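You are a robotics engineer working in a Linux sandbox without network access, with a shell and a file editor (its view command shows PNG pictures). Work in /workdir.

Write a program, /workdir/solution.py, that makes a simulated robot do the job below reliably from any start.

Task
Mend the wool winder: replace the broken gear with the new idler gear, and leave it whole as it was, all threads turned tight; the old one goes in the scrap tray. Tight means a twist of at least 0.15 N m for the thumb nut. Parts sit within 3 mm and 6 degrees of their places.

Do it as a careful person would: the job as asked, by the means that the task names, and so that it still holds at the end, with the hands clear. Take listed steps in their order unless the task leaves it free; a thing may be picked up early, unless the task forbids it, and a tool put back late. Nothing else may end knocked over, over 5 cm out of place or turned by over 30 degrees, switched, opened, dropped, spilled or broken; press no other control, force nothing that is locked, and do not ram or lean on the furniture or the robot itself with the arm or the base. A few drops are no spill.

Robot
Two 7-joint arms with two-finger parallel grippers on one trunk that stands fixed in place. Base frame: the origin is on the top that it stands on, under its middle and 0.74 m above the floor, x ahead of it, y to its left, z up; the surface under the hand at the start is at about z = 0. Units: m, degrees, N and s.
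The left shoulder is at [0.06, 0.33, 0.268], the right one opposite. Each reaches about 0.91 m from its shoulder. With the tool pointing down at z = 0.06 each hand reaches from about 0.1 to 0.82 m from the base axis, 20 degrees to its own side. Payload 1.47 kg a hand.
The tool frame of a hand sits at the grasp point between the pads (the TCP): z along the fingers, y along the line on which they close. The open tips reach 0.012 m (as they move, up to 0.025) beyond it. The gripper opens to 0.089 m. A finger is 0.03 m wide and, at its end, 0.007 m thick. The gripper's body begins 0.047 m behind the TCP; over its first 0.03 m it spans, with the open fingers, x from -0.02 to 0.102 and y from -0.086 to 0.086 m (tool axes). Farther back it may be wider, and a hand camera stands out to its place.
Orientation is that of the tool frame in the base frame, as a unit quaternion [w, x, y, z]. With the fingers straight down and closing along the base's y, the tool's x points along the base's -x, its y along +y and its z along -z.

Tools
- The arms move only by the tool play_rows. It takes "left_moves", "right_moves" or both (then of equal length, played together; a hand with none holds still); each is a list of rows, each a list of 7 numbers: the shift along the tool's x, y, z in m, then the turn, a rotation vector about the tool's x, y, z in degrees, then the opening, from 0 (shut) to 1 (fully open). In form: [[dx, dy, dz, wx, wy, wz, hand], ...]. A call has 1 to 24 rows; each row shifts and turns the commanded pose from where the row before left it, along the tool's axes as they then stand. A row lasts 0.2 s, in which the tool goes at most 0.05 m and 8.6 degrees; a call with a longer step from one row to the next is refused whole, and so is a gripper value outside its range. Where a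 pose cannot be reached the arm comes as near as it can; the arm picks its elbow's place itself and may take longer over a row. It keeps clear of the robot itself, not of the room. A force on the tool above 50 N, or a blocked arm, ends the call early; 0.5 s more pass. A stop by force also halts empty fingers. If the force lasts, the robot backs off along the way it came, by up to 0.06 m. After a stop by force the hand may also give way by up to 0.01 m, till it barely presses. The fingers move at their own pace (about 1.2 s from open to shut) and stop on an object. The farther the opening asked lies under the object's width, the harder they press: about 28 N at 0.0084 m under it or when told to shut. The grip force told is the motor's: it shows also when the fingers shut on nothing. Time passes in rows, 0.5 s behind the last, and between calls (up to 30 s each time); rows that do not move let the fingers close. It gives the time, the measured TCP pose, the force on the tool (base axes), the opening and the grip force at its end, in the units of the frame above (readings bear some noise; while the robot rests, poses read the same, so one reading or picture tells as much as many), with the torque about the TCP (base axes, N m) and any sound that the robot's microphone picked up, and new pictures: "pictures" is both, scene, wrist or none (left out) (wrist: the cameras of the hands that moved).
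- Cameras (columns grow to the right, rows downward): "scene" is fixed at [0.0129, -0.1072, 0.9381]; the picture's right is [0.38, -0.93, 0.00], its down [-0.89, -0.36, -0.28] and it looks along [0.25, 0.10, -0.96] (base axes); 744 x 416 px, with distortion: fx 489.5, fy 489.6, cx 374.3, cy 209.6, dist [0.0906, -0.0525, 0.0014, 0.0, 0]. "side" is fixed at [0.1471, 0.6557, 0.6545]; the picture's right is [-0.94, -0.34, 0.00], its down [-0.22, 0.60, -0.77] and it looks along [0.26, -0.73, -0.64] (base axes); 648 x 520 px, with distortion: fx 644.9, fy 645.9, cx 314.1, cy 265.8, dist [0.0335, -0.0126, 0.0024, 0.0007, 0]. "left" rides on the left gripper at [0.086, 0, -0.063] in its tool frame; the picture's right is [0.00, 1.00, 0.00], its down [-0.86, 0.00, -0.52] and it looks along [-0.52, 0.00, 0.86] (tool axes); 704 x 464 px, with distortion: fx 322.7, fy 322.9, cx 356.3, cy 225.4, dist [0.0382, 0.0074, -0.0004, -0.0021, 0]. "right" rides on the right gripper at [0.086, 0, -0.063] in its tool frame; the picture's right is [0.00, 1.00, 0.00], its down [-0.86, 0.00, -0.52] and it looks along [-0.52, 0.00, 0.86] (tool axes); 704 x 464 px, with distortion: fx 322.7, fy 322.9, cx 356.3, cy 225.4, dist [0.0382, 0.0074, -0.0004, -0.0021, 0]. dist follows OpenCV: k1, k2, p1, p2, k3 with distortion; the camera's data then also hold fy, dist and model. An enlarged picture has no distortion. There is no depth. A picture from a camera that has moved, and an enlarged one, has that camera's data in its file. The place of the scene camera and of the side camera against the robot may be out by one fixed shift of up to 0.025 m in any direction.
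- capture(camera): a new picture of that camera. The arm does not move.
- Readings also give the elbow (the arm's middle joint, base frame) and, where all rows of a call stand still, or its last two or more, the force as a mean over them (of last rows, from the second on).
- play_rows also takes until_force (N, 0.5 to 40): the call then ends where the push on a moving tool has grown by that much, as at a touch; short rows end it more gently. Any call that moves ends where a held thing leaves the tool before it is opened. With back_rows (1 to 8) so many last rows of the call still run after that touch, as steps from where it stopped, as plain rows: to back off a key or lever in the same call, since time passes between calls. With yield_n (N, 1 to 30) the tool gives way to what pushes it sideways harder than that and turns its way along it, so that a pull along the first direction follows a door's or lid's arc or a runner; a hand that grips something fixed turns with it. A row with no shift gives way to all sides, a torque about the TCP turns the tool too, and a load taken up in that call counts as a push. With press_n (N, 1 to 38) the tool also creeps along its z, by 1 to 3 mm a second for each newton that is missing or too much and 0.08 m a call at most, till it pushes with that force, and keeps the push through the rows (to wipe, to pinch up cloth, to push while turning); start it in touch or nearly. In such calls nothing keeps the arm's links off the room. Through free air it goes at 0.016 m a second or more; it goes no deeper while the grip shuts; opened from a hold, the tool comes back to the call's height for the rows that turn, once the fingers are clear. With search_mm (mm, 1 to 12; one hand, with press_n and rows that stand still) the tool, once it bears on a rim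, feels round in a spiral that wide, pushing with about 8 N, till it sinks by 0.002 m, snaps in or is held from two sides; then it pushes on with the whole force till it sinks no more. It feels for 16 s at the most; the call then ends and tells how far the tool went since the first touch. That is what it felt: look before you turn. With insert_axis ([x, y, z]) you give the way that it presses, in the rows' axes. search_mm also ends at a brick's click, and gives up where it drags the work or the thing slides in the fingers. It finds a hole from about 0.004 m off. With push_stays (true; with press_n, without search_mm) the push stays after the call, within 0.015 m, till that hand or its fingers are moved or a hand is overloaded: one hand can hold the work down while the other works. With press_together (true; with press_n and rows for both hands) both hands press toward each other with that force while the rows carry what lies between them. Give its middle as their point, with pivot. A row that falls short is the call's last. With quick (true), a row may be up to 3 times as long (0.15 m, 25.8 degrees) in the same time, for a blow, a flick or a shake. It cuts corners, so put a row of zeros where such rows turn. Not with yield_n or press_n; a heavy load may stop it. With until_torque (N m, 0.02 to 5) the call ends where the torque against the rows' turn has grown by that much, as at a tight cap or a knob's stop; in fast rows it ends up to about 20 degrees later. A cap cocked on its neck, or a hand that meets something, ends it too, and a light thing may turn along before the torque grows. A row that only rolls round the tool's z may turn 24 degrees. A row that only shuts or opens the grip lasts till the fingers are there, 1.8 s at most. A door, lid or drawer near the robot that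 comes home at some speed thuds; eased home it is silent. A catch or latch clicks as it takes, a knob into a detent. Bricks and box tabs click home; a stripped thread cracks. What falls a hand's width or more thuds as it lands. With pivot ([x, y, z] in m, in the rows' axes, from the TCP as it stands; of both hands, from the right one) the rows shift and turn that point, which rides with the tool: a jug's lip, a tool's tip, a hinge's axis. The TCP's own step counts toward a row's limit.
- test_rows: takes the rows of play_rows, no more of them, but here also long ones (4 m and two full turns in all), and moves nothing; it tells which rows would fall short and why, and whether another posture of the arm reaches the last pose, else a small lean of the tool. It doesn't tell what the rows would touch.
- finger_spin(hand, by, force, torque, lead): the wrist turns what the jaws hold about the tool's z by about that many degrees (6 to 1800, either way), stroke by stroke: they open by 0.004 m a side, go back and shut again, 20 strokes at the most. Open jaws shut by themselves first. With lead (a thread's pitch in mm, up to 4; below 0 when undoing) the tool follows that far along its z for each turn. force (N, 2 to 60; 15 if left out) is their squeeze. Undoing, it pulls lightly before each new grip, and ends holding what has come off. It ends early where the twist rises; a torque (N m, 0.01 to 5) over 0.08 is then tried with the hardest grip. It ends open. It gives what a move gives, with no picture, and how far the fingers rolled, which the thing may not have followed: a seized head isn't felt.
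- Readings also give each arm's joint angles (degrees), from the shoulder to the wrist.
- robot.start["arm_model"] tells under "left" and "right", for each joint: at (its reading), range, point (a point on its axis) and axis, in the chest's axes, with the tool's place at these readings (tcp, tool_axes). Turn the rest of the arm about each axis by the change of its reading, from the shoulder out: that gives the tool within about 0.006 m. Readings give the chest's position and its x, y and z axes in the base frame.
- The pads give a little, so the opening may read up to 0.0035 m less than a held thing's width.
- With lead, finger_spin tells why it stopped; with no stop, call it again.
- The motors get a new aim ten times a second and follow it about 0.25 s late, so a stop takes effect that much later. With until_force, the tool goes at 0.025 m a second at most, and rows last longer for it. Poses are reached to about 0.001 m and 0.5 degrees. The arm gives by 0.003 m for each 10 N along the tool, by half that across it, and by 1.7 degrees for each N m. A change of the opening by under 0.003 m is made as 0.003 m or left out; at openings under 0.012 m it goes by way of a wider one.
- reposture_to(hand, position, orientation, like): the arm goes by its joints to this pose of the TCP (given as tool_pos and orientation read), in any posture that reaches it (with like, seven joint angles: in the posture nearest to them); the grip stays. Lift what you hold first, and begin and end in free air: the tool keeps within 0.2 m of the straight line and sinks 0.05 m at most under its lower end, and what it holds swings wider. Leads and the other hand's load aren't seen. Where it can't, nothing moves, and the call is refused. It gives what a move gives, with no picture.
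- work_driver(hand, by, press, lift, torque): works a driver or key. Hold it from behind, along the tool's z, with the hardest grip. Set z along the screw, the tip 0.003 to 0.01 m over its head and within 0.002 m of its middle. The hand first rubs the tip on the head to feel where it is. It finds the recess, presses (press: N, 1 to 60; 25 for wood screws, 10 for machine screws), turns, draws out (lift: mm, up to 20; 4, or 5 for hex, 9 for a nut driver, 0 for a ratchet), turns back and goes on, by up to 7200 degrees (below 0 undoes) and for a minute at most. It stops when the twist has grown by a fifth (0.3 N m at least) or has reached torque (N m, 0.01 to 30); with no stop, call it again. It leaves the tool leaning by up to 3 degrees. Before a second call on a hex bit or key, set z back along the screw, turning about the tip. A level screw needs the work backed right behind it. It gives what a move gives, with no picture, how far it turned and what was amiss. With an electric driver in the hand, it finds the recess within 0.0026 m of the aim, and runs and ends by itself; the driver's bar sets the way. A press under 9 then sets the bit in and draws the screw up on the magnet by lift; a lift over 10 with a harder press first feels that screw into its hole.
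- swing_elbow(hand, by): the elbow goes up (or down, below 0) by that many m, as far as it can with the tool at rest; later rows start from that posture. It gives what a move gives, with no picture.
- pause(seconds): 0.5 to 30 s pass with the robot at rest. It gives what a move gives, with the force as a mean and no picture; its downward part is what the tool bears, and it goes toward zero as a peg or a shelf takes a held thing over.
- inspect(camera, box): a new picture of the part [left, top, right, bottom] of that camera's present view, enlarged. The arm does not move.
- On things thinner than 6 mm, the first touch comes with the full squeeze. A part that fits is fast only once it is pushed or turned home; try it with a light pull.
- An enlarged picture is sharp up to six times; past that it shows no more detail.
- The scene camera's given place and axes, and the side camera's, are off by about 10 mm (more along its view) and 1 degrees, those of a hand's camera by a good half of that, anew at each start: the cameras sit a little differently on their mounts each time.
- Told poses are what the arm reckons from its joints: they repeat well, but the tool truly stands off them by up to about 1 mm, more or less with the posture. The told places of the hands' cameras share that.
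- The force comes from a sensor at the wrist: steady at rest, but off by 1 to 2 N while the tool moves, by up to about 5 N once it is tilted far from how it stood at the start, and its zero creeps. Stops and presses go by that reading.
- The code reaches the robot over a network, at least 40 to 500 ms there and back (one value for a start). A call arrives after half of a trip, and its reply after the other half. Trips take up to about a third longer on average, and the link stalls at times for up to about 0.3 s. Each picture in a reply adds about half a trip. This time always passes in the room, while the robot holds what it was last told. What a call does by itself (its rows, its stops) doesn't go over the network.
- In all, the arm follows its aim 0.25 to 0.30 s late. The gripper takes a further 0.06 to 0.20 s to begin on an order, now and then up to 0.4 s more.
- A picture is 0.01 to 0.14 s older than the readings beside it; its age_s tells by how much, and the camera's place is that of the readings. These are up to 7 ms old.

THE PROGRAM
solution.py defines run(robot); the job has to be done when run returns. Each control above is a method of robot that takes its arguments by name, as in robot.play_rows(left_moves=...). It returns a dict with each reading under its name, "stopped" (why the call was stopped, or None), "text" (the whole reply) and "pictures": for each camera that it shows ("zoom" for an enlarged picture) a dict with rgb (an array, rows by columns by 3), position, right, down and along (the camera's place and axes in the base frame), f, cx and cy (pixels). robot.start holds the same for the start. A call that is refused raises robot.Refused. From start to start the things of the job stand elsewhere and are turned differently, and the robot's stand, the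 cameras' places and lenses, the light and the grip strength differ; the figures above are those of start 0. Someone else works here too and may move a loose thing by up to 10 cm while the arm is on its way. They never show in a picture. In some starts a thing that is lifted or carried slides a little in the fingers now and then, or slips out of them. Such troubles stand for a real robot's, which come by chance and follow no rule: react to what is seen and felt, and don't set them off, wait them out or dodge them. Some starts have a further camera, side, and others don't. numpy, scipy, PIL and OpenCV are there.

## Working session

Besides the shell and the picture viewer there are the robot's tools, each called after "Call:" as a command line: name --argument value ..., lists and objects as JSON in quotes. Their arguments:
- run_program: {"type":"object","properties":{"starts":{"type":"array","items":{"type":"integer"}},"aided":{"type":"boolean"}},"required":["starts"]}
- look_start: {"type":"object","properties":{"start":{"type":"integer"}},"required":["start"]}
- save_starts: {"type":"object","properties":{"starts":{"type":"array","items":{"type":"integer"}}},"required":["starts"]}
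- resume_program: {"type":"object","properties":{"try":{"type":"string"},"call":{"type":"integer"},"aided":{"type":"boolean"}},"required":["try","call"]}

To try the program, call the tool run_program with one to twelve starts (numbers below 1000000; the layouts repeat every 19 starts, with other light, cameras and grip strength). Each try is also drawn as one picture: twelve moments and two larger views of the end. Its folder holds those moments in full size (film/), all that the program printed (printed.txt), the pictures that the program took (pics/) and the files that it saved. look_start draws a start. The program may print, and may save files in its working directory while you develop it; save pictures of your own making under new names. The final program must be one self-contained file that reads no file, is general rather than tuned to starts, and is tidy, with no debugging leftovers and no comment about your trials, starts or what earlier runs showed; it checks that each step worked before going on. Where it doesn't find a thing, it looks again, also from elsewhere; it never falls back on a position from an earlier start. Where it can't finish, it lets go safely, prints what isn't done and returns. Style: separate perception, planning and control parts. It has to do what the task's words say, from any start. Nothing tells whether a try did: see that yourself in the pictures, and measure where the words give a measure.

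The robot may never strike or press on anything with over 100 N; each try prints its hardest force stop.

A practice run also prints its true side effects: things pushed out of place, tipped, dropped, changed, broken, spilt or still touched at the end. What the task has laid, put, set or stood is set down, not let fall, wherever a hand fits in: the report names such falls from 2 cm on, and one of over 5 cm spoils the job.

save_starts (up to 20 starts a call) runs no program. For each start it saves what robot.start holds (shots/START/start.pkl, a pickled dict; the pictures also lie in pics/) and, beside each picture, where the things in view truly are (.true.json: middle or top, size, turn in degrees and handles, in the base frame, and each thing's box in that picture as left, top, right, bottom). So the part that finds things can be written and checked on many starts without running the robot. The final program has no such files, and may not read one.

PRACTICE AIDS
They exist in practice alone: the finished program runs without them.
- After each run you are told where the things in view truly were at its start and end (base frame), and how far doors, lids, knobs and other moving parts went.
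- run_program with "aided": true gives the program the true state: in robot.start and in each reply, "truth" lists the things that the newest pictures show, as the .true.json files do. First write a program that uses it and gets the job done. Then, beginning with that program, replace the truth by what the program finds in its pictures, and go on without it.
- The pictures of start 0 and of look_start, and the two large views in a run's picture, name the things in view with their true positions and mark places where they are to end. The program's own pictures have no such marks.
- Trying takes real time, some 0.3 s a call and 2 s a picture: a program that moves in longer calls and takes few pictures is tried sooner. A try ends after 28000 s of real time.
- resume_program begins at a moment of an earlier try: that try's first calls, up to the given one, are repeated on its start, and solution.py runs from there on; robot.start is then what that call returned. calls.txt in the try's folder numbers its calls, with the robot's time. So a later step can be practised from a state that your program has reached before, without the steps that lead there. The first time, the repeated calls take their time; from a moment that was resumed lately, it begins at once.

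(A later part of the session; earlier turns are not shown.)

```bash
cd /workdir; mkdir -p dev; cat > dev/summ.py <<'E'
import json,glob,pickle,sys
for s in range(19):
    th={}
    for f in glob.glob(f'shots/{s}/pics/*.true.json'):
        for t in json.load(open(f))['things']: th[t['name']]=t
    d=pickle.load(open(f'shots/{s}/start.pkl','rb'))
    print('== ',s,list(d['pictures']),d['left_tool_pos'],d['right_tool_pos'],d['chest position'], d['arm_model']['left']['point'][0], [ (k,p['rgb'].shape[:2],p['f']) for k,p in d['pictures'].items()])
    for n,t in th.items():
        print('   ',n,t.get('centre',t.get('top')),t['size'],t['yaw'],t.get('tilt'))
E
python3 dev/summ.py | head -330
```

```text
==  0 ['scene', 'right', 'left', 'side'] [0.3586, 0.1568, 0.3672] [0.3631, -0.1459, 0.3874] [-0.0, -0.0001, 0.2681] [0.06, 0.33, 0.0] [('scene', (416, 744), 489.5), ('right', (464, 704), 322.7), ('left', (464, 704), 322.7), ('side', (520, 648), 644.9)]
    drive gear [0.365, 0.045, 0.043] [0.054, 0.054, 0.05] -90.0 0
    spindle gear [0.365, -0.039, 0.042] [0.03, 0.028, 0.048] -90.0 0
    idler gear [0.249, 0.238, 0.006] [0.049, 0.05, 0.012] 18.0 0
    bridge plate [0.365, 0.009, 0.036] [0.162, 0.032, 0.009] -90.0 0
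    thumb nut [0.365, -0.003, 0.048] [0.024, 0.024, 0.014] -90.0 0
    crank [0.365, 0.059, 0.077] [0.049, 0.022, 0.038] -90.0 0
    winding cone [0.365, -0.043, 0.104] [0.064, 0.06, 0.096] -90.0 0
    broken gear [0.365, -0.003, 0.024] [0.049, 0.05, 0.012] -90.0 0
    dish [0.225, -0.19, 0.004] [0.094, 0.094] -75.0 None
    wool winder leaflet [0.567, 0.053, 0.133] [0.42, 0.193, 0.265] -104.0 0
    finial [0.355, 0.34, 0.015] [0.025, 0.025, 0.029] -180.0 0
    scrap tray [0.225, -0.19, 0.009] [0.1, 0.1, 0.018] -75.0 0
    padded arm [0.272, 0.404, 0.007] [0.029, 0.018, 0.103] -93.0 88
    bust section [0.408, 0.45, 0.04] [0.089, 0.056, 0.08] -100.0 0
==  1 ['scene', 'right', 'left', 'side'] [0.3581, 0.158, 0.3293] [0.3628, -0.1464, 0.3808] [-0.0, 0.0001, 0.2679] [0.06, 0.33, 0.0] [('scene', (416, 744), 526.7), ('right', (464, 704), 322.7), ('left', (464, 704), 322.7), ('side', (520, 648), 708.3)]
    drive gear [0.315, 0.095, 0.043] [0.054, 0.054, 0.05] -90.0 0
    spindle gear [0.315, 0.011, 0.042] [0.03, 0.028, 0.048] -90.0 0
    idler gear [0.226, 0.13, 0.006] [0.049, 0.05, 0.012] 143.0 0
    bridge plate [0.315, 0.059, 0.036] [0.162, 0.032, 0.009] -90.0 0
    thumb nut [0.315, 0.047, 0.048] [0.024, 0.024, 0.014] -90.0 0
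    crank [0.315, 0.109, 0.077] [0.049, 0.022, 0.038] -90.0 0
    winding cone [0.315, 0.007, 0.104] [0.064, 0.06, 0.096] -90.0 0
    broken gear [0.315, 0.047, 0.024] [0.049, 0.05, 0.012] -90.0 0
    dish [0.295, -0.158, 0.004] [0.094, 0.094] -56.0 None
    wool winder leaflet [0.56, 0.048, 0.133] [0.42, 0.193, 0.265] -85.0 0
    scrap tray [0.295, -0.158, 0.009] [0.1, 0.1, 0.018] -56.0 0
    finial [0.305, 0.39, 0.015] [0.025, 0.025, 0.029] -180.0 0
==  2 ['scene', 'right', 'left', 'side'] [0.3848, 0.0749, 0.3457] [0.327, -0.2154, 0.3895] [-0.0, 0.0, 0.2679] [0.06, 0.33, 0.0] [('scene', (416, 744), 534.0), ('right', (464, 704), 322.7), ('left', (464, 704), 322.7), ('side', (520, 648), 680.8)]
    drive gear [0.365, -0.005, 0.043] [0.054, 0.054, 0.05] -90.0 0
    spindle gear [0.365, -0.089, 0.042] [0.03, 0.028, 0.048] -90.0 0
    idler gear [0.441, 0.041, 0.006] [0.049, 0.05, 0.012] -99.0 0
    bridge plate [0.365, -0.041, 0.036] [0.162, 0.032, 0.009] -90.0 0
    thumb nut [0.365, -0.053, 0.048] [0.024, 0.024, 0.014] -90.0 0
    crank [0.365, 0.008, 0.077] [0.049, 0.022, 0.038] -90.0 0
    winding cone [0.365, -0.093, 0.104] [0.064, 0.06, 0.096] -90.0 0
    broken gear [0.365, -0.053, 0.024] [0.049, 0.05, 0.012] -90.0 0
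    dish [0.37, -0.308, 0.004] [0.094, 0.094] -58.0 None
    wool winder leaflet [0.617, -0.079, 0.133] [0.42, 0.193, 0.265] -94.0 0
    finial [0.355, 0.29, 0.015] [0.025, 0.025, 0.029] 180.0 0
    scrap tray [0.37, -0.308, 0.009] [0.1, 0.1, 0.018] -58.0 0
==  3 ['scene', 'right', 'left', 'side'] [0.3891, -0.0431, 0.3342] [0.3813, -0.4388, 0.3983] [0.0, 0.0001, 0.2681] [0.06, 0.33, 0.0] [('scene', (416, 744), 503.3), ('right', (464, 704), 322.7), ('left', (464, 704), 322.7), ('side', (520, 648), 618.8)]
    drive gear [0.265, -0.055, 0.043] [0.054, 0.054, 0.05] -90.0 0
    spindle gear [0.265, -0.139, 0.042] [0.03, 0.028, 0.048] -90.0 0
    idler gear [0.212, 0.091, 0.006] [0.049, 0.05, 0.012] 32.0 0
    bridge plate [0.265, -0.091, 0.036] [0.162, 0.032, 0.009] -90.0 0
    thumb nut [0.265, -0.103, 0.048] [0.024, 0.024, 0.014] -90.0 0
    crank [0.265, -0.041, 0.077] [0.049, 0.022, 0.038] -90.0 0
    winding cone [0.265, -0.143, 0.104] [0.064, 0.06, 0.096] -90.0 0
    broken gear [0.265, -0.103, 0.024] [0.049, 0.05, 0.012] -90.0 0
    dish [0.234, -0.363, 0.004] [0.094, 0.094] -88.0 None
    wool winder leaflet [0.456, 0.0, 0.133] [0.42, 0.193, 0.265] -80.0 0
    scrap tray [0.234, -0.363, 0.009] [0.1, 0.1, 0.018] -88.0 0
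    finial [0.255, 0.24, 0.015] [0.025, 0.025, 0.029] -180.0 0
==  4 ['scene', 'right', 'left', 'side'] [0.3915, -0.0038, 0.4022] [0.3379, -0.4251, 0.378] [-0.0001, -0.0002, 0.2679] [0.06, 0.33, 0.0] [('scene', (416, 744), 551.6), ('right', (464, 704), 322.7), ('left', (464, 704), 322.7), ('side', (520, 648), 617.8)]
    drive gear [0.265, -0.055, 0.043] [0.054, 0.054, 0.05] -90.0 0
    spindle gear [0.265, -0.139, 0.042] [0.03, 0.028, 0.048] -90.0 0
    idler gear [0.07, 0.084, 0.006] [0.049, 0.05, 0.012] 139.0 0
    bridge plate [0.265, -0.091, 0.036] [0.162, 0.032, 0.009] -90.0 0
    thumb nut [0.265, -0.103, 0.048] [0.024, 0.024, 0.014] -90.0 0
    crank [0.265, -0.042, 0.077] [0.049, 0.022, 0.038] -90.0 0
    winding cone [0.265, -0.143, 0.104] [0.064, 0.06, 0.096] -90.0 0
    broken gear [0.265, -0.103, 0.024] [0.049, 0.05, 0.012] -90.0 0
    dish [0.201, -0.347, 0.004] [0.094, 0.094] -56.0 None
    wool winder leaflet [0.468, -0.05, 0.133] [0.42, 0.193, 0.265] -102.0 0
    scrap tray [0.201, -0.347, 0.009] [0.1, 0.1, 0.018] -56.0 0
==  5 ['scene', 'right', 'left', 'side'] [0.3489, 0.1786, 0.3664] [0.3625, -0.1503, 0.3649] [0.0002, 0.0001, 0.268] [0.06, 0.33, 0.0] [('scene', (416, 744), 517.0), ('right', (464, 704), 322.7), ('left', (464, 704), 322.7), ('side', (520, 648), 708.3)]
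    drive gear [0.265, 0.045, 0.043] [0.054, 0.054, 0.05] -90.0 0
    idler gear [0.278, 0.18, 0.006] [0.049, 0.05, 0.012] -167.0 0
    bridge plate [0.265, 0.009, 0.036] [0.162, 0.032, 0.009] -90.0 0
    thumb nut [0.265, -0.003, 0.048] [0.024, 0.024, 0.014] -90.0 0
    crank [0.265, 0.058, 0.077] [0.049, 0.022, 0.038] -90.0 0
    winding cone [0.265, -0.043, 0.104] [0.064, 0.06, 0.096] -90.0 0
    broken gear [0.265, -0.003, 0.024] [0.049, 0.05, 0.012] -90.0 0
    dish [0.162, -0.181, 0.004] [0.094, 0.094] -117.0 None
    wool winder leaflet [0.484, -0.014, 0.133] [0.42, 0.193, 0.265] -96.0 0
    finial [0.255, 0.34, 0.015] [0.025, 0.025, 0.029] 180.0 0
    scrap tray [0.162, -0.181, 0.009] [0.1, 0.1, 0.018] -117.0 0
    bust section [0.308, 0.45, 0.04] [0.089, 0.056, 0.08] -100.0 0
==  6 ['scene', 'right', 'left', 'side'] [0.4908, 0.0901, 0.3012] [0.3907, -0.2478, 0.3009] [-0.0001, -0.0001, 0.268] [0.06, 0.33, 0.0] [('scene', (416, 744), 504.8), ('right', (464, 704), 322.7), ('left', (464, 704), 322.7), ('side', (520, 648), 708.3)]
    drive gear [0.315, -0.005, 0.043] [0.054, 0.054, 0.05] -90.0 0
    idler gear [0.191, 0.174, 0.006] [0.049, 0.05, 0.012] -99.0 0
    bridge plate [0.315, -0.041, 0.036] [0.162, 0.032, 0.009] -90.0 0
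    thumb nut [0.315, -0.053, 0.048] [0.024, 0.024, 0.014] -90.0 0
    crank [0.315, 0.008, 0.077] [0.049, 0.022, 0.038] -90.0 0
    winding cone [0.315, -0.093, 0.104] [0.064, 0.06, 0.096] -90.0 0
    broken gear [0.315, -0.053, 0.024] [0.049, 0.05, 0.012] -90.0 0
    dish [0.178, -0.152, 0.004] [0.094, 0.094] -53.0 None
    wool winder leaflet [0.531, 0.003, 0.133] [0.42, 0.193, 0.265] -82.0 0
    scrap tray [0.178, -0.152, 0.009] [0.1, 0.1, 0.018] -53.0 0
    finial [0.305, 0.29, 0.015] [0.025, 0.025, 0.029] 180.0 0
    bust section [0.358, 0.4, 0.04] [0.089, 0.056, 0.08] -100.0 0
==  7 ['scene', 'right', 'left', 'side'] [0.4205, 0.1934, 0.3025] [0.4037, -0.2261, 0.3321] [-0.0001, 0.0, 0.2681] [0.06, 0.33, 0.0] [('scene', (416, 744), 480.4), ('right', (464, 704), 322.7), ('left', (464, 704), 322.7), ('side', (520, 648), 621.8)]
    drive gear [0.315, 0.045, 0.043] [0.054, 0.054, 0.05] -90.0 0
    spindle gear [0.315, -0.039, 0.042] [0.03, 0.028, 0.048] -90.0 0
    idler gear [0.286, 0.208, 0.006] [0.049, 0.05, 0.012] -130.0 0
    bridge plate [0.315, 0.009, 0.036] [0.162, 0.032, 0.009] -90.0 0
    thumb nut [0.315, -0.003, 0.048] [0.024, 0.024, 0.014] -90.0 0
    crank [0.315, 0.058, 0.077] [0.049, 0.022, 0.038] -90.0 0
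    winding cone [0.315, -0.043, 0.104] [0.064, 0.06, 0.096] -90.0 0
    broken gear [0.315, -0.003, 0.024] [0.049, 0.05, 0.012] -90.0 0
    dish [0.258, -0.268, 0.004] [0.094, 0.094] -85.0 None
    wool winder leaflet [0.526, -0.048, 0.133] [0.42, 0.193, 0.265] -93.0 0
    finial [0.305, 0.34, 0.015] [0.025, 0.025, 0.029] 180.0 0
    scrap tray [0.258, -0.268, 0.009] [0.1, 0.1, 0.018] -85.0 0
    bust section [0.358, 0.45, 0.04] [0.089, 0.056, 0.08] -100.0 0
    padded arm [0.222, 0.404, 0.007] [0.029, 0.018, 0.103] -93.0 88
==  8 ['scene', 'right', 'left', 'side'] [0.3422, 0.1908, 0.3882] [0.4554, -0.082, 0.373] [0.0001, 0.0, 0.2681] [0.06, 0.33, 0.0] [('scene', (416, 744), 459.2), ('right', (464, 704), 322.7), ('left', (464, 704), 322.7), ('side', (520, 648), 642.2)]
    drive gear [0.315, 0.095, 0.043] [0.054, 0.054, 0.05] -90.0 0
    idler gear [0.068, 0.189, 0.006] [0.049, 0.05, 0.012] 30.0 0
    bridge plate [0.315, 0.059, 0.036] [0.162, 0.032, 0.009] -90.0 0
    thumb nut [0.315, 0.047, 0.048] [0.024, 0.024, 0.014] -90.0 0
    crank [0.315, 0.108, 0.077] [0.049, 0.022, 0.038] -90.0 0
    winding cone [0.315, 0.007, 0.104] [0.064, 0.06, 0.096] -90.0 0
    broken gear [0.315, 0.047, 0.024] [0.049, 0.05, 0.012] -90.0 0
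    dish [0.238, -0.181, 0.004] [0.094, 0.094] -86.0 None
    wool winder leaflet [0.487, 0.084, 0.133] [0.42, 0.193, 0.265] -90.0 0
    finial [0.305, 0.39, 0.015] [0.025, 0.025, 0.029] 180.0 0
    scrap tray [0.238, -0.181, 0.009] [0.1, 0.1, 0.018] -86.0 0
==  9 ['scene', 'right', 'left', 'side'] [0.3978, 0.236, 0.3274] [0.4925, -0.0835, 0.3758] [-0.0001, 0.0, 0.2681] [0.06, 0.33, 0.0] [('scene', (416, 744), 392.9), ('right', (464, 704), 322.7), ('left', (464, 704), 322.7), ('side', (520, 648), 708.3)]
    drive gear [0.315, 0.095, 0.043] [0.054, 0.054, 0.05] -90.0 0
    idler gear [0.198, 0.182, 0.006] [0.049, 0.05, 0.012] 51.0 0
    bridge plate [0.315, 0.059, 0.036] [0.162, 0.032, 0.009] -90.0 0
    thumb nut [0.315, 0.047, 0.048] [0.024, 0.024, 0.014] -90.0 0
    crank [0.315, 0.109, 0.077] [0.049, 0.022, 0.038] -90.0 0
    winding cone [0.315, 0.007, 0.104] [0.064, 0.06, 0.096] -90.0 0
    broken gear [0.315, 0.047, 0.024] [0.049, 0.05, 0.012] -90.0 0
    dish [0.246, -0.152, 0.004] [0.094, 0.094] -86.0 None
    wool winder leaflet [0.542, 0.025, 0.133] [0.42, 0.193, 0.265] -81.0 0
    finial [0.305, 0.39, 0.015] [0.025, 0.025, 0.029] -180.0 0
    bust section [0.358, 0.5, 0.04] [0.089, 0.056, 0.08] -100.0 0
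    padded arm [0.222, 0.454, 0.007] [0.029, 0.018, 0.103] -93.0 88
==  10 ['scene', 'right', 'left', 'side'] [0.316, 0.0489, 0.4034] [0.4074, -0.2197, 0.3281] [0.0001, -0.0001, 0.2679] [0.06, 0.33, 0.0] [('scene', (416, 744), 429.7), ('right', (464, 704), 322.7), ('left', (464, 704), 322.7), ('side', (520, 648), 628.5)]
    drive gear [0.365, -0.005, 0.043] [0.054, 0.054, 0.05] -90.0 0
    idler gear [0.423, 0.091, 0.006] [0.049, 0.05, 0.012] -148.0 0
    bridge plate [0.365, -0.041, 0.036] [0.162, 0.032, 0.009] -90.0 0
    thumb nut [0.365, -0.053, 0.048] [0.024, 0.024, 0.014] -90.0 0
    crank [0.365, 0.008, 0.077] [0.049, 0.022, 0.038] -90.0 0
    winding cone [0.365, -0.093, 0.104] [0.064, 0.06, 0.096] -90.0 0
    broken gear [0.365, -0.053, 0.024] [0.049, 0.05, 0.012] -90.0 0
    dish [0.228, -0.204, 0.004] [0.094, 0.094] -59.0 None
    wool winder leaflet [0.6, -0.07, 0.133] [0.42, 0.193, 0.265] -93.0 0
    scrap tray [0.228, -0.204, 0.009] [0.1, 0.1, 0.018] -59.0 0
==  11 ['scene', 'right', 'left', 'side'] [0.3503, 0.3021, 0.3452] [0.3895, -0.0436, 0.3334] [0.0002, -0.0001, 0.2682] [0.06, 0.33, 0.0] [('scene', (416, 744), 528.0), ('right', (464, 704), 322.7), ('left', (464, 704), 322.7), ('side', (520, 648), 612.1)]
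    drive gear [0.365, 0.145, 0.043] [0.054, 0.054, 0.05] -90.0 0
    idler gear [0.222, 0.164, 0.006] [0.049, 0.05, 0.012] -121.0 0
    bridge plate [0.365, 0.109, 0.036] [0.162, 0.032, 0.009] -90.0 0
    thumb nut [0.365, 0.097, 0.048] [0.024, 0.024, 0.014] -90.0 0
    crank [0.365, 0.158, 0.077] [0.049, 0.022, 0.038] -90.0 0
    winding cone [0.365, 0.057, 0.104] [0.064, 0.06, 0.096] -90.0 0
    broken gear [0.365, 0.097, 0.024] [0.049, 0.05, 0.012] -90.0 0
    dish [0.251, -0.128, 0.004] [0.094, 0.094] -72.0 None
    wool winder leaflet [0.518, 0.164, 0.133] [0.42, 0.193, 0.265] -87.0 0
    finial [0.355, 0.44, 0.015] [0.025, 0.025, 0.029] 180.0 0
    scrap tray [0.251, -0.128, 0.009] [0.1, 0.1, 0.018] -72.0 0
    padded arm [0.274, 0.584, 0.007] [0.029, 0.018, 0.103] -86.0 88
    bust section [0.408, 0.55, 0.04] [0.089, 0.056, 0.08] -100.0 0
==  12 ['scene', 'right', 'left', 'side'] [0.4562, 0.0796, 0.3946] [0.3326, -0.2061, 0.3836] [-0.0002, 0.0, 0.268] [0.06, 0.33, 0.0] [('scene', (416, 744), 416.0), ('right', (464, 704), 322.7), ('left', (464, 704), 322.7), ('side', (520, 648), 651.9)]
    drive gear [0.315, -0.005, 0.043] [0.054, 0.054, 0.05] -90.0 0
    spindle gear [0.315, -0.089, 0.042] [0.03, 0.028, 0.048] -90.0 0
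    idler gear [0.256, 0.12, 0.006] [0.049, 0.05, 0.012] -175.0 0
    bridge plate [0.315, -0.041, 0.036] [0.162, 0.032, 0.009] -90.0 0
    thumb nut [0.315, -0.053, 0.048] [0.024, 0.024, 0.014] -90.0 0
    crank [0.315, 0.008, 0.077] [0.049, 0.022, 0.038] -90.0 0
    winding cone [0.315, -0.093, 0.104] [0.064, 0.06, 0.096] -90.0 0
    broken gear [0.315, -0.053, 0.024] [0.049, 0.05, 0.012] -90.0 0
    dish [0.328, -0.262, 0.004] [0.094, 0.094] -85.0 None
    wool winder leaflet [0.532, -0.106, 0.133] [0.42, 0.193, 0.265] -95.0 0
    scrap tray [0.328, -0.262, 0.009] [0.1, 0.1, 0.018] -85.0 0
==  13 ['scene', 'right', 'left', 'side'] [0.3516, 0.1736, 0.3832] [0.4143, -0.2069, 0.3234] [-0.0001, -0.0, 0.268] [0.06, 0.33, 0.0] [('scene', (416, 744), 551.6), ('right', (464, 704), 322.7), ('left', (464, 704), 322.7), ('side', (520, 648), 708.3)]
    drive gear [0.365, 0.045, 0.043] [0.054, 0.054, 0.05] -90.0 0
    idler gear [0.185, 0.271, 0.006] [0.049, 0.05, 0.012] -157.0 0
    bridge plate [0.365, 0.009, 0.036] [0.162, 0.032, 0.009] -90.0 0
    thumb nut [0.365, -0.003, 0.048] [0.024, 0.024, 0.014] -90.0 0
    crank [0.365, 0.058, 0.077] [0.049, 0.022, 0.038] -90.0 0
    winding cone [0.365, -0.043, 0.104] [0.064, 0.06, 0.096] -90.0 0
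    broken gear [0.365, -0.003, 0.024] [0.049, 0.05, 0.012] -90.0 0
    dish [0.331, -0.212, 0.004] [0.094, 0.094] -84.0 None
    wool winder leaflet [0.575, -0.129, 0.133] [0.42, 0.193, 0.265] -96.0 0
    scrap tray [0.331, -0.212, 0.009] [0.1, 0.1, 0.018] -84.0 0
    finial [0.355, 0.34, 0.015] [0.025, 0.025, 0.029] 180.0 0
    padded arm [0.272, 0.404, 0.007] [0.029, 0.018, 0.103] -93.0 88
==  14 ['scene', 'right', 'left', 'side'] [0.3693, 0.1294, 0.3224] [0.3494, -0.1778, 0.3599] [-0.0003, 0.0, 0.2678] [0.06, 0.33, 0.0] [('scene', (416, 744), 455.9), ('right', (464, 704), 322.7), ('left', (464, 704), 322.7), ('side', (520, 648), 708.3)]
    drive gear [0.215, 0.095, 0.043] [0.054, 0.054, 0.05] -90.0 0
    idler gear [0.124, 0.026, 0.006] [0.049, 0.05, 0.012] 90.0 0
    bridge plate [0.215, 0.059, 0.036] [0.162, 0.032, 0.009] -90.0 0
    thumb nut [0.215, 0.047, 0.048] [0.024, 0.024, 0.014] -90.0 0
    crank [0.215, 0.109, 0.077] [0.049, 0.022, 0.038] -90.0 0
    winding cone [0.215, 0.007, 0.104] [0.064, 0.06, 0.096] -90.0 0
    broken gear [0.215, 0.047, 0.024] [0.049, 0.05, 0.012] -90.0 0
    dish [0.227, -0.226, 0.004] [0.094, 0.094] -75.0 None
    wool winder leaflet [0.426, 0.068, 0.133] [0.42, 0.193, 0.265] -83.0 0
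    scrap tray [0.227, -0.226, 0.009] [0.1, 0.1, 0.018] -75.0 0
    finial [0.205, 0.39, 0.015] [0.025, 0.025, 0.029] -180.0 0
==  15 ['scene', 'right', 'left', 'side'] [0.4048, 0.2888, 0.3357] [0.383, -0.0814, 0.387] [0.0, -0.0, 0.268] [0.06, 0.33, 0.0] [('scene', (416, 744), 428.9), ('right', (464, 704), 322.7), ('left', (464, 704), 322.7), ('side', (520, 648), 708.3)]
    drive gear [0.315, 0.095, 0.043] [0.054, 0.054, 0.05] -90.0 0
    idler gear [0.192, 0.154, 0.006] [0.049, 0.05, 0.012] 76.0 0
    bridge plate [0.315, 0.059, 0.036] [0.162, 0.032, 0.009] -90.0 0
    thumb nut [0.315, 0.047, 0.048] [0.024, 0.024, 0.014] -90.0 0
    crank [0.315, 0.108, 0.077] [0.049, 0.022, 0.038] -90.0 0
    winding cone [0.315, 0.007, 0.104] [0.064, 0.06, 0.096] -90.0 0
    broken gear [0.315, 0.047, 0.024] [0.049, 0.05, 0.012] -90.0 0
    dish [0.198, -0.135, 0.004] [0.094, 0.094] -123.0 None
    finial [0.305, 0.39, 0.015] [0.025, 0.025, 0.029] 180.0 0
    wool winder leaflet [0.542, 0.083, 0.133] [0.42, 0.193, 0.265] -91.0 0
    bust section [0.358, 0.5, 0.04] [0.089, 0.056, 0.08] -100.0 0
    padded arm [0.224, 0.534, 0.007] [0.029, 0.018, 0.103] -86.0 88
    scrap tray [0.198, -0.135, 0.009] [0.1, 0.1, 0.018] -123.0 0
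==  16 ['scene', 'right', 'left', 'side'] [0.3518, 0.173, 0.3821] [0.35, -0.1752, 0.3336] [0.0, 0.0001, 0.2679] [0.06, 0.33, 0.0] [('scene', (416, 744), 551.6), ('right', (464, 704), 322.7), ('left', (464, 704), 322.7), ('side', (520, 648), 582.7)]
    drive gear [0.365, 0.045, 0.043] [0.054, 0.054, 0.05] -90.0 0
    idler gear [0.087, 0.125, 0.006] [0.049, 0.05, 0.012] -125.0 0
    bridge plate [0.365, 0.009, 0.036] [0.162, 0.032, 0.009] -90.0 0
    thumb nut [0.365, -0.003, 0.048] [0.024, 0.024, 0.014] -90.0 0
    crank [0.365, 0.058, 0.077] [0.049, 0.022, 0.038] -90.0 0
    winding cone [0.365, -0.043, 0.104] [0.064, 0.06, 0.096] -90.0 0
    broken gear [0.365, -0.003, 0.024] [0.049, 0.05, 0.012] -90.0 0
    dish [0.269, -0.151, 0.004] [0.094, 0.094] -76.0 None
    wool winder leaflet [0.565, -0.085, 0.133] [0.42, 0.193, 0.265] -100.0 0
    scrap tray [0.269, -0.151, 0.009] [0.1, 0.1, 0.018] -76.0 0
    finial [0.355, 0.34, 0.015] [0.025, 0.025, 0.029] 180.0 0
    padded arm [0.272, 0.404, 0.007] [0.029, 0.018, 0.103] -93.0 88
==  17 ['scene', 'right', 'left', 'side'] [0.3684, 0.1334, 0.3801] [0.3591, -0.1559, 0.3632] [-0.0, -0.0001, 0.2679] [0.06, 0.33, 0.0] [('scene', (416, 744), 502.0), ('right', (464, 704), 322.7), ('left', (464, 704), 322.7), ('side', (520, 648), 708.3)]
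    drive gear [0.365, 0.045, 0.043] [0.054, 0.054, 0.05] -90.0 0
    spindle gear [0.365, -0.039, 0.042] [0.03, 0.028, 0.048] -90.0 0
    idler gear [0.207, 0.064, 0.006] [0.049, 0.05, 0.012] -148.0 0
    bridge plate [0.365, 0.009, 0.036] [0.162, 0.032, 0.009] -90.0 0
    thumb nut [0.365, -0.003, 0.048] [0.024, 0.024, 0.014] -90.0 0
    crank [0.365, 0.059, 0.077] [0.049, 0.022, 0.038] -90.0 0
    winding cone [0.365, -0.043, 0.104] [0.064, 0.06, 0.096] -90.0 0
    broken gear [0.365, -0.003, 0.024] [0.049, 0.05, 0.012] -90.0 0
    dish [0.244, -0.138, 0.004] [0.094, 0.094] -96.0 None
    wool winder leaflet [0.579, 0.1, 0.133] [0.42, 0.193, 0.265] -90.0 0
    scrap tray [0.244, -0.138, 0.009] [0.1, 0.1, 0.018] -96.0 0
    finial [0.355, 0.34, 0.015] [0.025, 0.025, 0.029] -180.0 0
==  18 ['scene', 'right', 'left', 'side'] [0.3677, 0.1344, 0.3383] [0.4291, -0.1764, 0.3084] [0.0001, -0.0, 0.2681] [0.06, 0.33, 0.0] [('scene', (416, 744), 476.2), ('right', (464, 704), 322.7), ('left', (464, 704), 322.7), ('side', (520, 648), 708.3)]
    drive gear [0.365, 0.045, 0.043] [0.054, 0.054, 0.05] -90.0 0
    idler gear [0.243, 0.202, 0.006] [0.049, 0.05, 0.012] 37.0 0
    bridge plate [0.365, 0.009, 0.036] [0.162, 0.032, 0.009] -90.0 0
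    thumb nut [0.365, -0.003, 0.048] [0.024, 0.024, 0.014] -90.0 0
    crank [0.365, 0.058, 0.077] [0.049, 0.022, 0.038] -90.0 0
    winding cone [0.365, -0.043, 0.104] [0.064, 0.06, 0.096] -90.0 0
    broken gear [0.365, -0.003, 0.024] [0.049, 0.05, 0.012] -90.0 0
    dish [0.248, -0.189, 0.004] [0.094, 0.094] -75.0 None
    wool winder leaflet [0.537, -0.086, 0.133] [0.42, 0.193, 0.265] -87.0 0
    scrap tray [0.248, -0.189, 0.009] [0.1, 0.1, 0.018] -75.0 0
    finial [0.355, 0.34, 0.015] [0.025, 0.025, 0.029] 180.0 0
    padded arm [0.272, 0.404, 0.007] [0.029, 0.018, 0.103] -93.0 88
    bust section [0.408, 0.45, 0.04] [0.089, 0.056, 0.08] -100.0 0
```

```bash
cd /workdir; cat > dev/mont.py <<'E'
import cv2,numpy as np,sys
def mont(files,out,cols=3,w=660,labels=None):
    ims=[]
    for i,f in enumerate(files):
        im=cv2.imread(f) if isinstance(f,str) else f
        if im is None: im=np.zeros((100,100,3),np.uint8)
        h=int(im.shape[0]*w/im.shape[1]); im=cv2.resize(im,(w,h),interpolation=cv2.INTER_AREA if w<im.shape[1] else cv2.INTER_CUBIC)
        l=labels[i] if labels else (f if isinstance(f,str) else str(i))
        cv2.putText(im,l[-40:],(4,14),0,0.45,(0,255,255),1)
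        ims.append(im)
    H=max(i.shape[0] for i in ims)
    ims=[np.pad(i,((0,H-i.shape[0]),(0,0),(0,0))) for i in ims]
    while len(ims)%cols: ims.append(np.zeros_like(ims[0]))
    cv2.imwrite(out,np.vstack([np.hstack(ims[i:i+cols]) for i in range(0,len(ims),cols)]))
if __name__=='__main__':
    mont(sys.argv[4:],sys.argv[1],int(sys.argv[2]),int(sys.argv[3]))
E
python3 dev/mont.py dev/m1.png 3 660 $(for i in 1 2 3 4 5 6 7 8 9; do echo shots/$i/pics/000_scene.png; done); python3 dev/mont.py dev/m2.png 3 660 $(for i in 10 11 12 13 14 15 16 17 18; do echo shots/$i/pics/000_scene.png; done)
```

```text
(no output)
```

View /workdir/dev/m1.png

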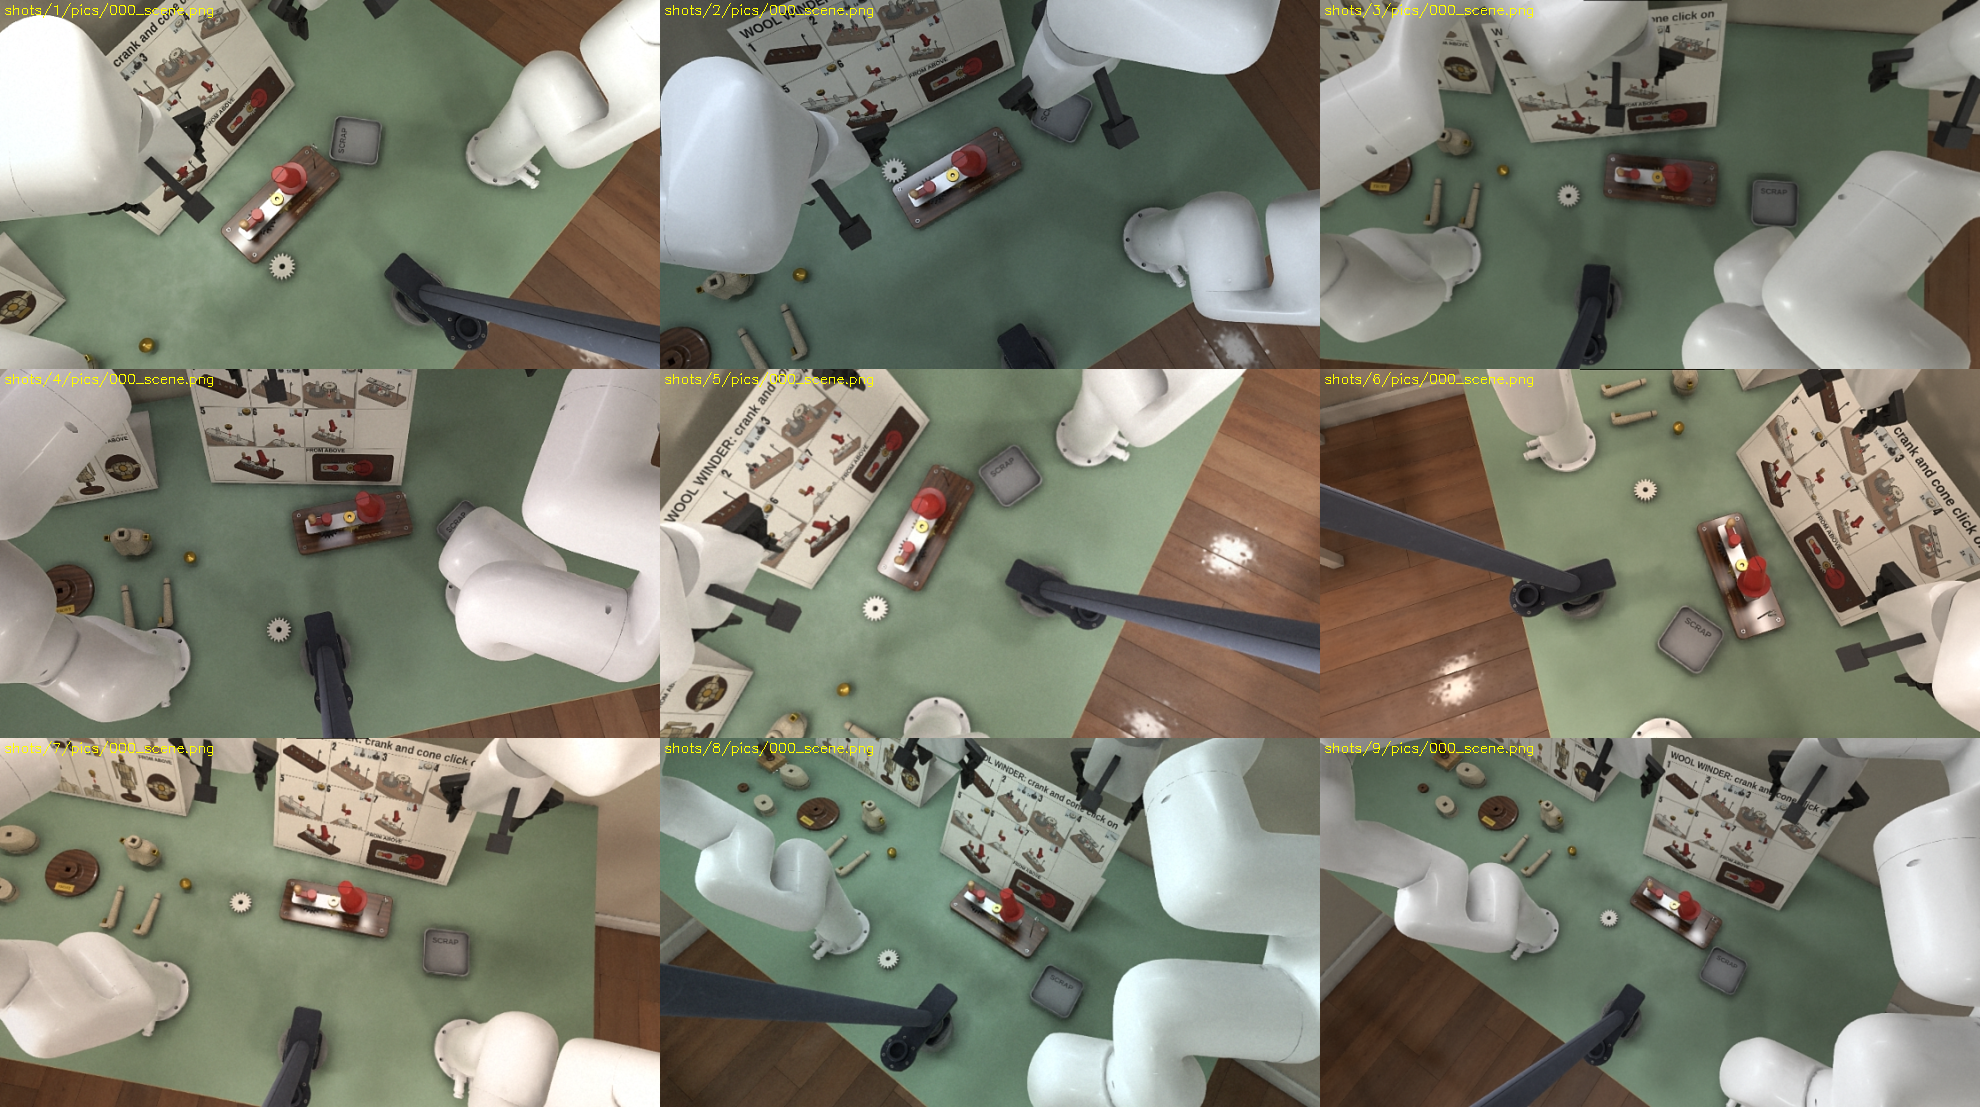

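View /workdir/dev/m2.png

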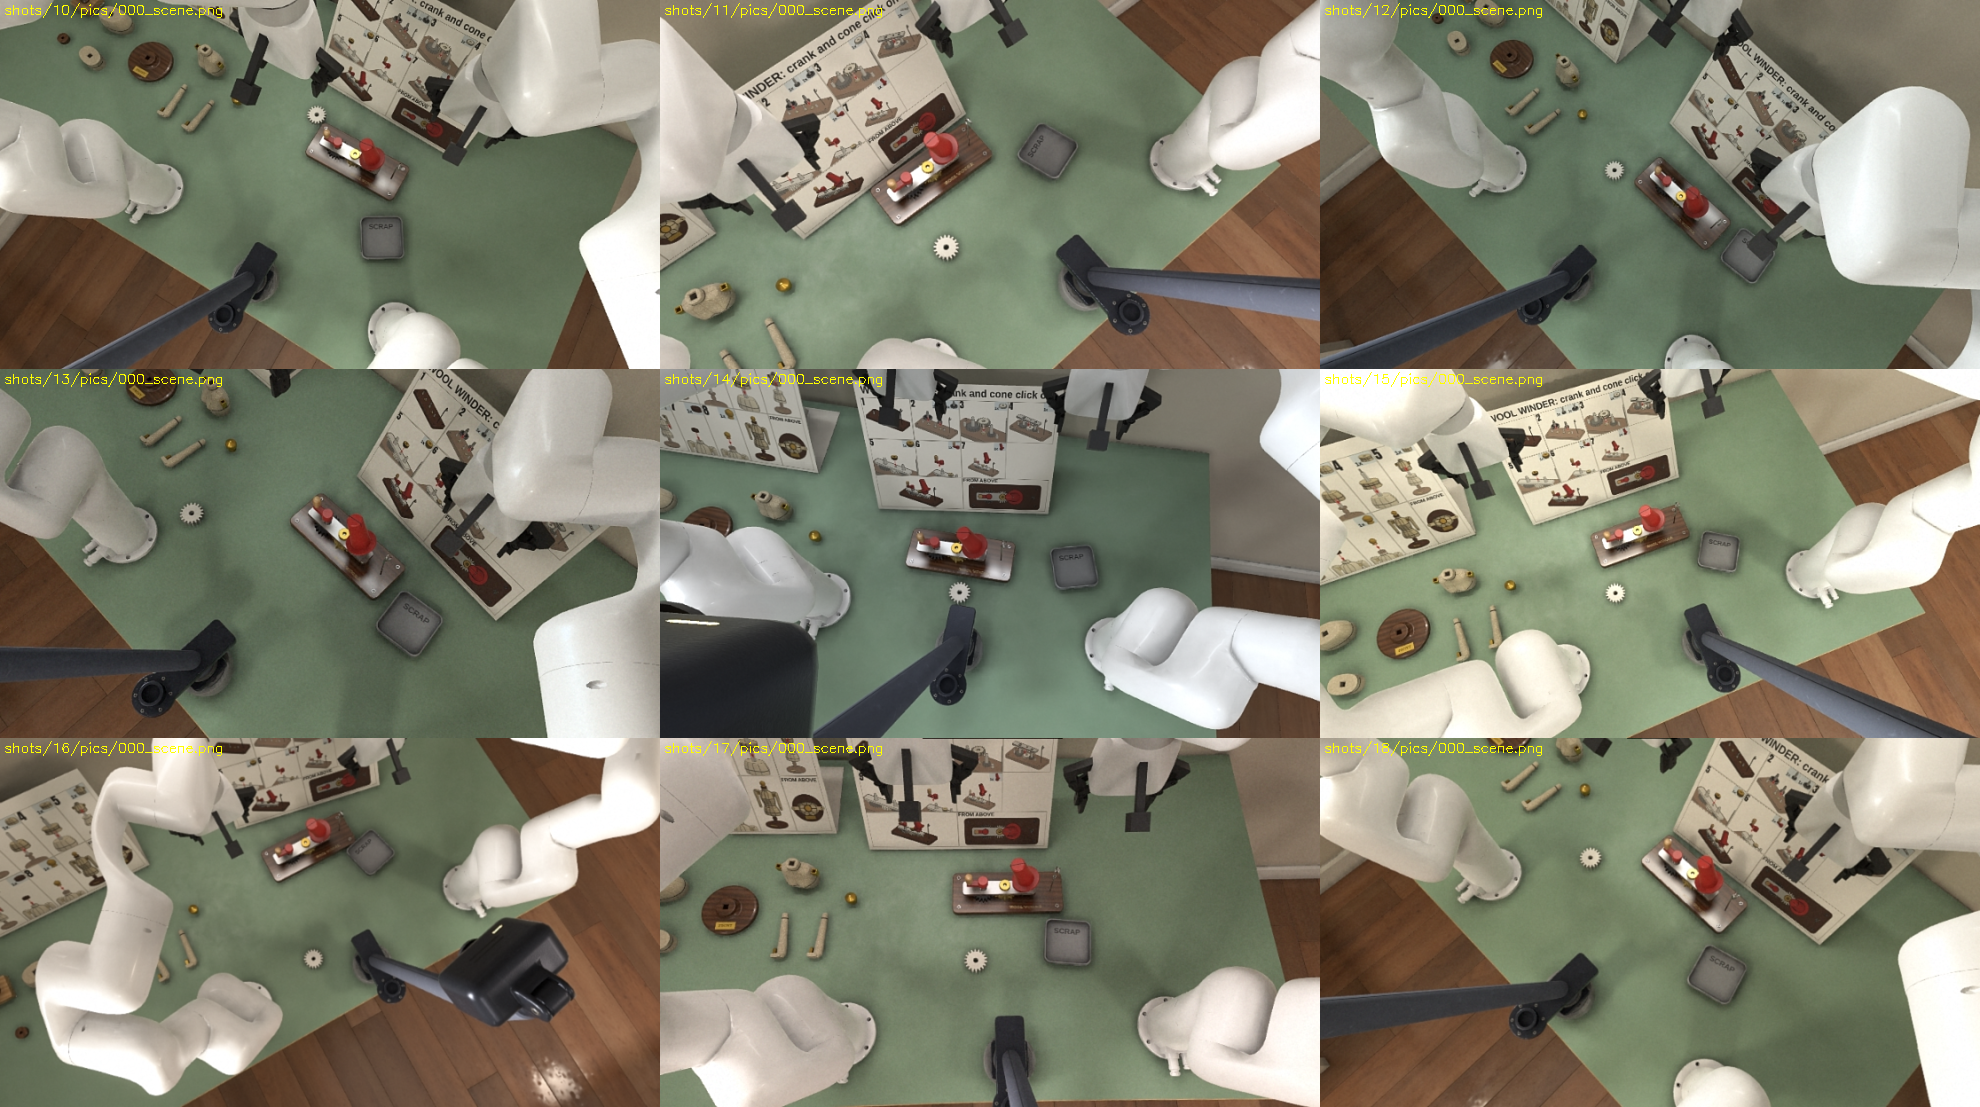

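```bash
cd /workdir; cat > solution.py <<'E'
import numpy as np, cv2, pickle, os
from scipy.spatial.transform import Rotation as Rot

def pose(r,h):
    q=r[h+'_orientation']
    return np.array(r[h+'_tool_pos'],float), Rot.from_quat([q[1],q[2],q[3],q[0]]).as_matrix()
def down(yaw=0,pitch=0):
    R0=np.diag([-1.,1,-1])
    return Rot.from_euler('z',yaw,degrees=True).as_matrix()@R0@Rot.from_euler('y',pitch,degrees=True).as_matrix()
class B:
    def __init__(s,robot): s.robot=robot; s.last=robot.start
    def move(s,h,p,R,g,**kw):
        p0,R0=pose(s.last,h)
        rv=Rot.from_matrix(R0.T@R).as_rotvec()
        n=int(max(1,np.ceil(np.linalg.norm(p-p0)/0.04),np.ceil(np.degrees(np.linalg.norm(rv))/8)))
        rows=[];Rk=R0
        for k in range(n):
            rows.append(list(map(float,[*(Rk.T@(p-p0)/n),*np.degrees(rv/n),g])))
            Rk=Rk@Rot.from_rotvec(rv/n).as_matrix()
        for i in range(0,n,24):
            s.last=s.robot.play_rows(**{h+'_moves':rows[i:i+24]},**kw)
        print(h,np.round(p,4),s.last[h+'_tool_pos'],s.last['stopped'],s.last[h+'_joint angles'])
        return s.last
def run(robot):
    print(os.getcwd(),os.listdir('.'), [a for a in dir(robot)])
    print(robot.start.keys())
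    b=B(robot)
    r=robot.inspect(camera='side',box=[0,60,330,420]); print(r['text']); print({k:v for k,v in r['pictures']['zoom'].items() if k!='rgb'}, r['pictures']['zoom']['rgb'].shape)
    r=b.move('right',np.array([0.25,-0.35,0.35]),down(),1)
    print(r['text'])
    b.move('left',np.array([0.30,0.05,0.30]),down(0,-25),1)
    robot.capture(camera='left')
    b.move('left',np.array([0.30,0.05,0.30]),down(0,25),1)
    robot.capture(camera='left')
    b.move('left',np.array([0.30,0.0,0.22]),down(0,0),1)
    b.move('left',np.array([0.27,0.0,0.1]),down(0,-10),1)
    robot.capture(camera='left')
    r=robot.inspect(camera='left',box=[200,50,500,250])
    r=robot.inspect(camera='side',box=[270,180,400,370])
    print(r['text'])
E
```

```text
(no output)
```

Call:
run_program --starts '[0]' --aided true

```text
start 0: the program ran to its end; ended at 13 s after 11 calls; force stops 0; side effects: none; picture: runs/002_start0/film.png
truly, at the start (base frame, m): drive gear middle [0.365, 0.045, 0.043], turned -90.0 degrees; spindle gear middle [0.365, -0.039, 0.042], turned -90.0 degrees; idler gear middle [0.249, 0.238, 0.006], turned 18.0 degrees; bridge plate middle [0.365, 0.009, 0.036], turned -90.0 degrees; thumb nut middle [0.365, -0.003, 0.048], turned -90.0 degrees; crank middle [0.365, 0.059, 0.077], turned -90.0 degrees; winding cone middle [0.365, -0.043, 0.104], turned -90.0 degrees; broken gear middle [0.365, -0.003, 0.024], turned -90.0 degrees; dish top [0.225, -0.19, 0.004], turned -75.0 degrees; wool winder leaflet middle [0.567, 0.053, 0.133], turned -104.0 degrees; finial middle [0.355, 0.34, 0.015], turned -180.0 degrees; scrap tray middle [0.225, -0.19, 0.009], turned -75.0 degrees; padded arm middle [0.272, 0.404, 0.007], turned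 -93.0 degrees; bust section middle [0.408, 0.45, 0.04], turned -100.0 degrees
truly, at the end (base frame, m): drive gear middle [0.365, 0.045, 0.043], turned -90.0 degrees; spindle gear middle [0.365, -0.039, 0.042], turned -90.0 degrees; idler gear middle [0.249, 0.238, 0.006], turned 18.0 degrees; bridge plate middle [0.365, 0.009, 0.036], turned -90.0 degrees; thumb nut middle [0.365, -0.003, 0.048], turned -90.0 degrees; crank middle [0.365, 0.059, 0.077], turned -90.0 degrees; winding cone middle [0.365, -0.043, 0.104], turned -90.0 degrees; broken gear middle [0.365, -0.003, 0.024], turned -90.0 degrees; dish top [0.225, -0.19, 0.004], turned -75.0 degrees; scrap tray middle [0.225, -0.19, 0.009], turned -75.0 degrees; wool winder leaflet middle [0.567, 0.053, 0.133], turned -104.0 degrees; finial middle [0.355, 0.34, 0.015], turned -180.0 degrees
txt', 'pics'] ['Refused', '__class__', '__delattr__', '__dict__', '__dir__', '__doc__', '__eq__', '__firstlineno__', '__format__', '__ge__', '__getattr__', '__getattribute__', '__getstate__', '__gt__', '__hash__', '__init__', '__init_subclass__', '__le__', '__lt__', '__module__', '__ne__', '__new__', '__reduce__', '__reduce_ex__', '__repr__', '__setattr__', '__sizeof__', '__static_attributes__', '__str__', '__subclasshook__', '__weakref__', '_answer', '_n', 'start']
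dict_keys(['stopped', 'text', 't', 'left_tool_pos', 'left_orientation', 'left_ft_force', 'left_torque', 'left_grip_width', 'left_finger_force', 'left_joint angles', 'left_elbow', 'right_tool_pos', 'right_orientation', 'right_ft_force', 'right_torque', 'right_grip_width', 'right_finger_force', 'right_joint angles', 'right_elbow', 'chest position', 'chest axes', 'truth', 'pictures', 'arm_model'])
1.45 times; it has an f, cx and cy of its own
{'position': array([0.1471, 0.6557, 0.6545]), 'right': array([-0.9402, -0.3405,  0.    ]), 'down': array([-0.2165,  0.5979, -0.7718]), 'along': array([ 0.2628, -0.7256, -0.6359]), 'f': 934.2, 'cx': 484.2, 'cy': 297.4, 'age_s': 0.122} (520, 648, 3)
right [ 0.25 -0.35  0.35] [0.2491, -0.3497, 0.35] None [49.6, -67.0, -23.2, 136.7, -22.3, 107.1, -147.0]
t: 2.7
left_tool_pos: [0.3586, 0.1568, 0.3672]
left_orientation: [-0.001, 0.001, 1.0, 0.0]
left_ft_force: [-0.2, -0.3, 0.0]
left_torque: [0.04, -0.03, 0.0]
left_grip_width: 0.0888
left_finger_force: 0.0
left_joint angles: [61.1, -27.9, -22.8, 118.0, -10.4, 88.1, -139.0]
left_elbow: [0.0318, 0.4231, 0.5501]
right_tool_pos: [0.2491, -0.3497, 0.35]
right_orientation: [0.001, -0.002, 1.0, 0.001]
right_ft_force: [0.0, 0.0, 0.0]
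right_torque: [0.0, 0.0, 0.0]
right_grip_width: 0.0888
right_finger_force: 0.0
right_joint angles: [49.6, -67.0, -23.2, 136.7, -22.3, 107.1, -147.0]
right_elbow: [-0.087, -0.535, 0.4272]
right joints allow a turn about the tool's z of: [360.0, -110.0]
chest position: [-0.0, -0.0001, 0.2681]
chest axes: [[1.0, -0.0001, 0.0], [0.0001, 1.0, 0.0], [0.0, 0.0, 1.0]]
left [0.3  0.05 0.3 ] [0.2999, 0.0503, 0.2995] None [60.9, -32.3, 0.5, 140.1, -24.8, 62.2, -108.9]
left [0.3  0.05 0.3 ] [0.3004, 0.0495, 0.3012] None [63.3, -7.0, -23.0, 111.7, 13.6, 93.5, -140.8]
left [0.3  0.   0.22] [0.2999, 0.0009, 0.2201] None [66.1, -11.3, -11.6, 130.1, -2.5, 61.3, -123.8]
left [0.27 0.   0.1 ] [0.269, 0.0002, 0.0989] None [65.4, -5.0, -4.9, 147.8, -16.7, 33.3, -105.8]
2.74 times; it has an f, cx and cy of its own
```

```bash
cd /workdir; ls -R runs/002_start0; cat runs/002_start0/calls.txt; head -5 runs/002_start0/printed.txt | cut -c1-600
```

```text
runs/002_start0:
calls.txt
film
film.png
pics
printed.txt
solution.py

runs/002_start0/film:
00_0s.png
01_0s.png
02_7s.png
03_7s.png
04_7s.png
05_7s.png
06_13s.png
07_13s.png
08_13s.png
09_13s.png
10_13s.png
11_13s.png

runs/002_start0/pics:
000_left.json
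000_left.png
000_right.json
000_right.png
000_scene.json
000_scene.png
000_side.json
000_side.png
001_zoom.json
001_zoom.png
004_left.json
004_left.png
007_left.json
007_left.png
010_left.json
010_left.png
011_zoom.json
011_zoom.png
012_zoom.json
012_zoom.png
1 0.2 s inspect
2 2.7 s play_rows
3 4.4 s play_rows
4 4.7 s capture
5 7.2 s play_rows
6 7.6 s capture
7 9.4 s play_rows
8 11.1 s play_rows
9 11.5 s capture
10 12.0 s inspect
11 12.6 s inspect
/workdir/runs/002_start0 ['.link', 'solution.py', 'printed.txt', 'pics'] ['Refused', '__class__', '__delattr__', '__dict__', '__dir__', '__doc__', '__eq__', '__firstlineno__', '__format__', '__ge__', '__getattr__', '__getattribute__', '__getstate__', '__gt__', '__hash__', '__init__', '__init_subclass__', '__le__', '__lt__', '__module__', '__ne__', '__new__', '__reduce__', '__reduce_ex__', '__repr__', '__setattr__', '__sizeof__', '__static_attributes__', '__str__', '__subclasshook__', '__weakref__', '_answer', '_n', 'start']
dict_keys(['stopped', 'text', 't', 'left_tool_pos', 'left_orientation', 'left_ft_force', 'left_torque', 'left_grip_width', 'left_finger_force', 'left_joint angles', 'left_elbow', 'right_tool_pos', 'right_orientation', 'right_ft_force', 'right_torque', 'right_grip_width', 'right_finger_force', 'right_joint angles', 'right_elbow', 'chest position', 'chest axes', 'truth', 'pictures', 'arm_model'])
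1.45 times; it has an f, cx and cy of its own
{'position': array([0.1471, 0.6557, 0.6545]), 'right': array([-0.9402, -0.3405,  0.    ]), 'down': array([-0.2165,  0.5979, -0.7718]), 'along': array([ 0.2628, -0.7256, -0.6359]), 'f': 934.2, 'cx': 484.2, 'cy': 297.4, 'age_s': 0.122} (520, 648, 3)
right [ 0.25 -0.35  0.35] [0.2491, -0.3497, 0.35] None [49.6, -67.0, -23.2, 136.7, -22.3, 107.1, -147.0]
```

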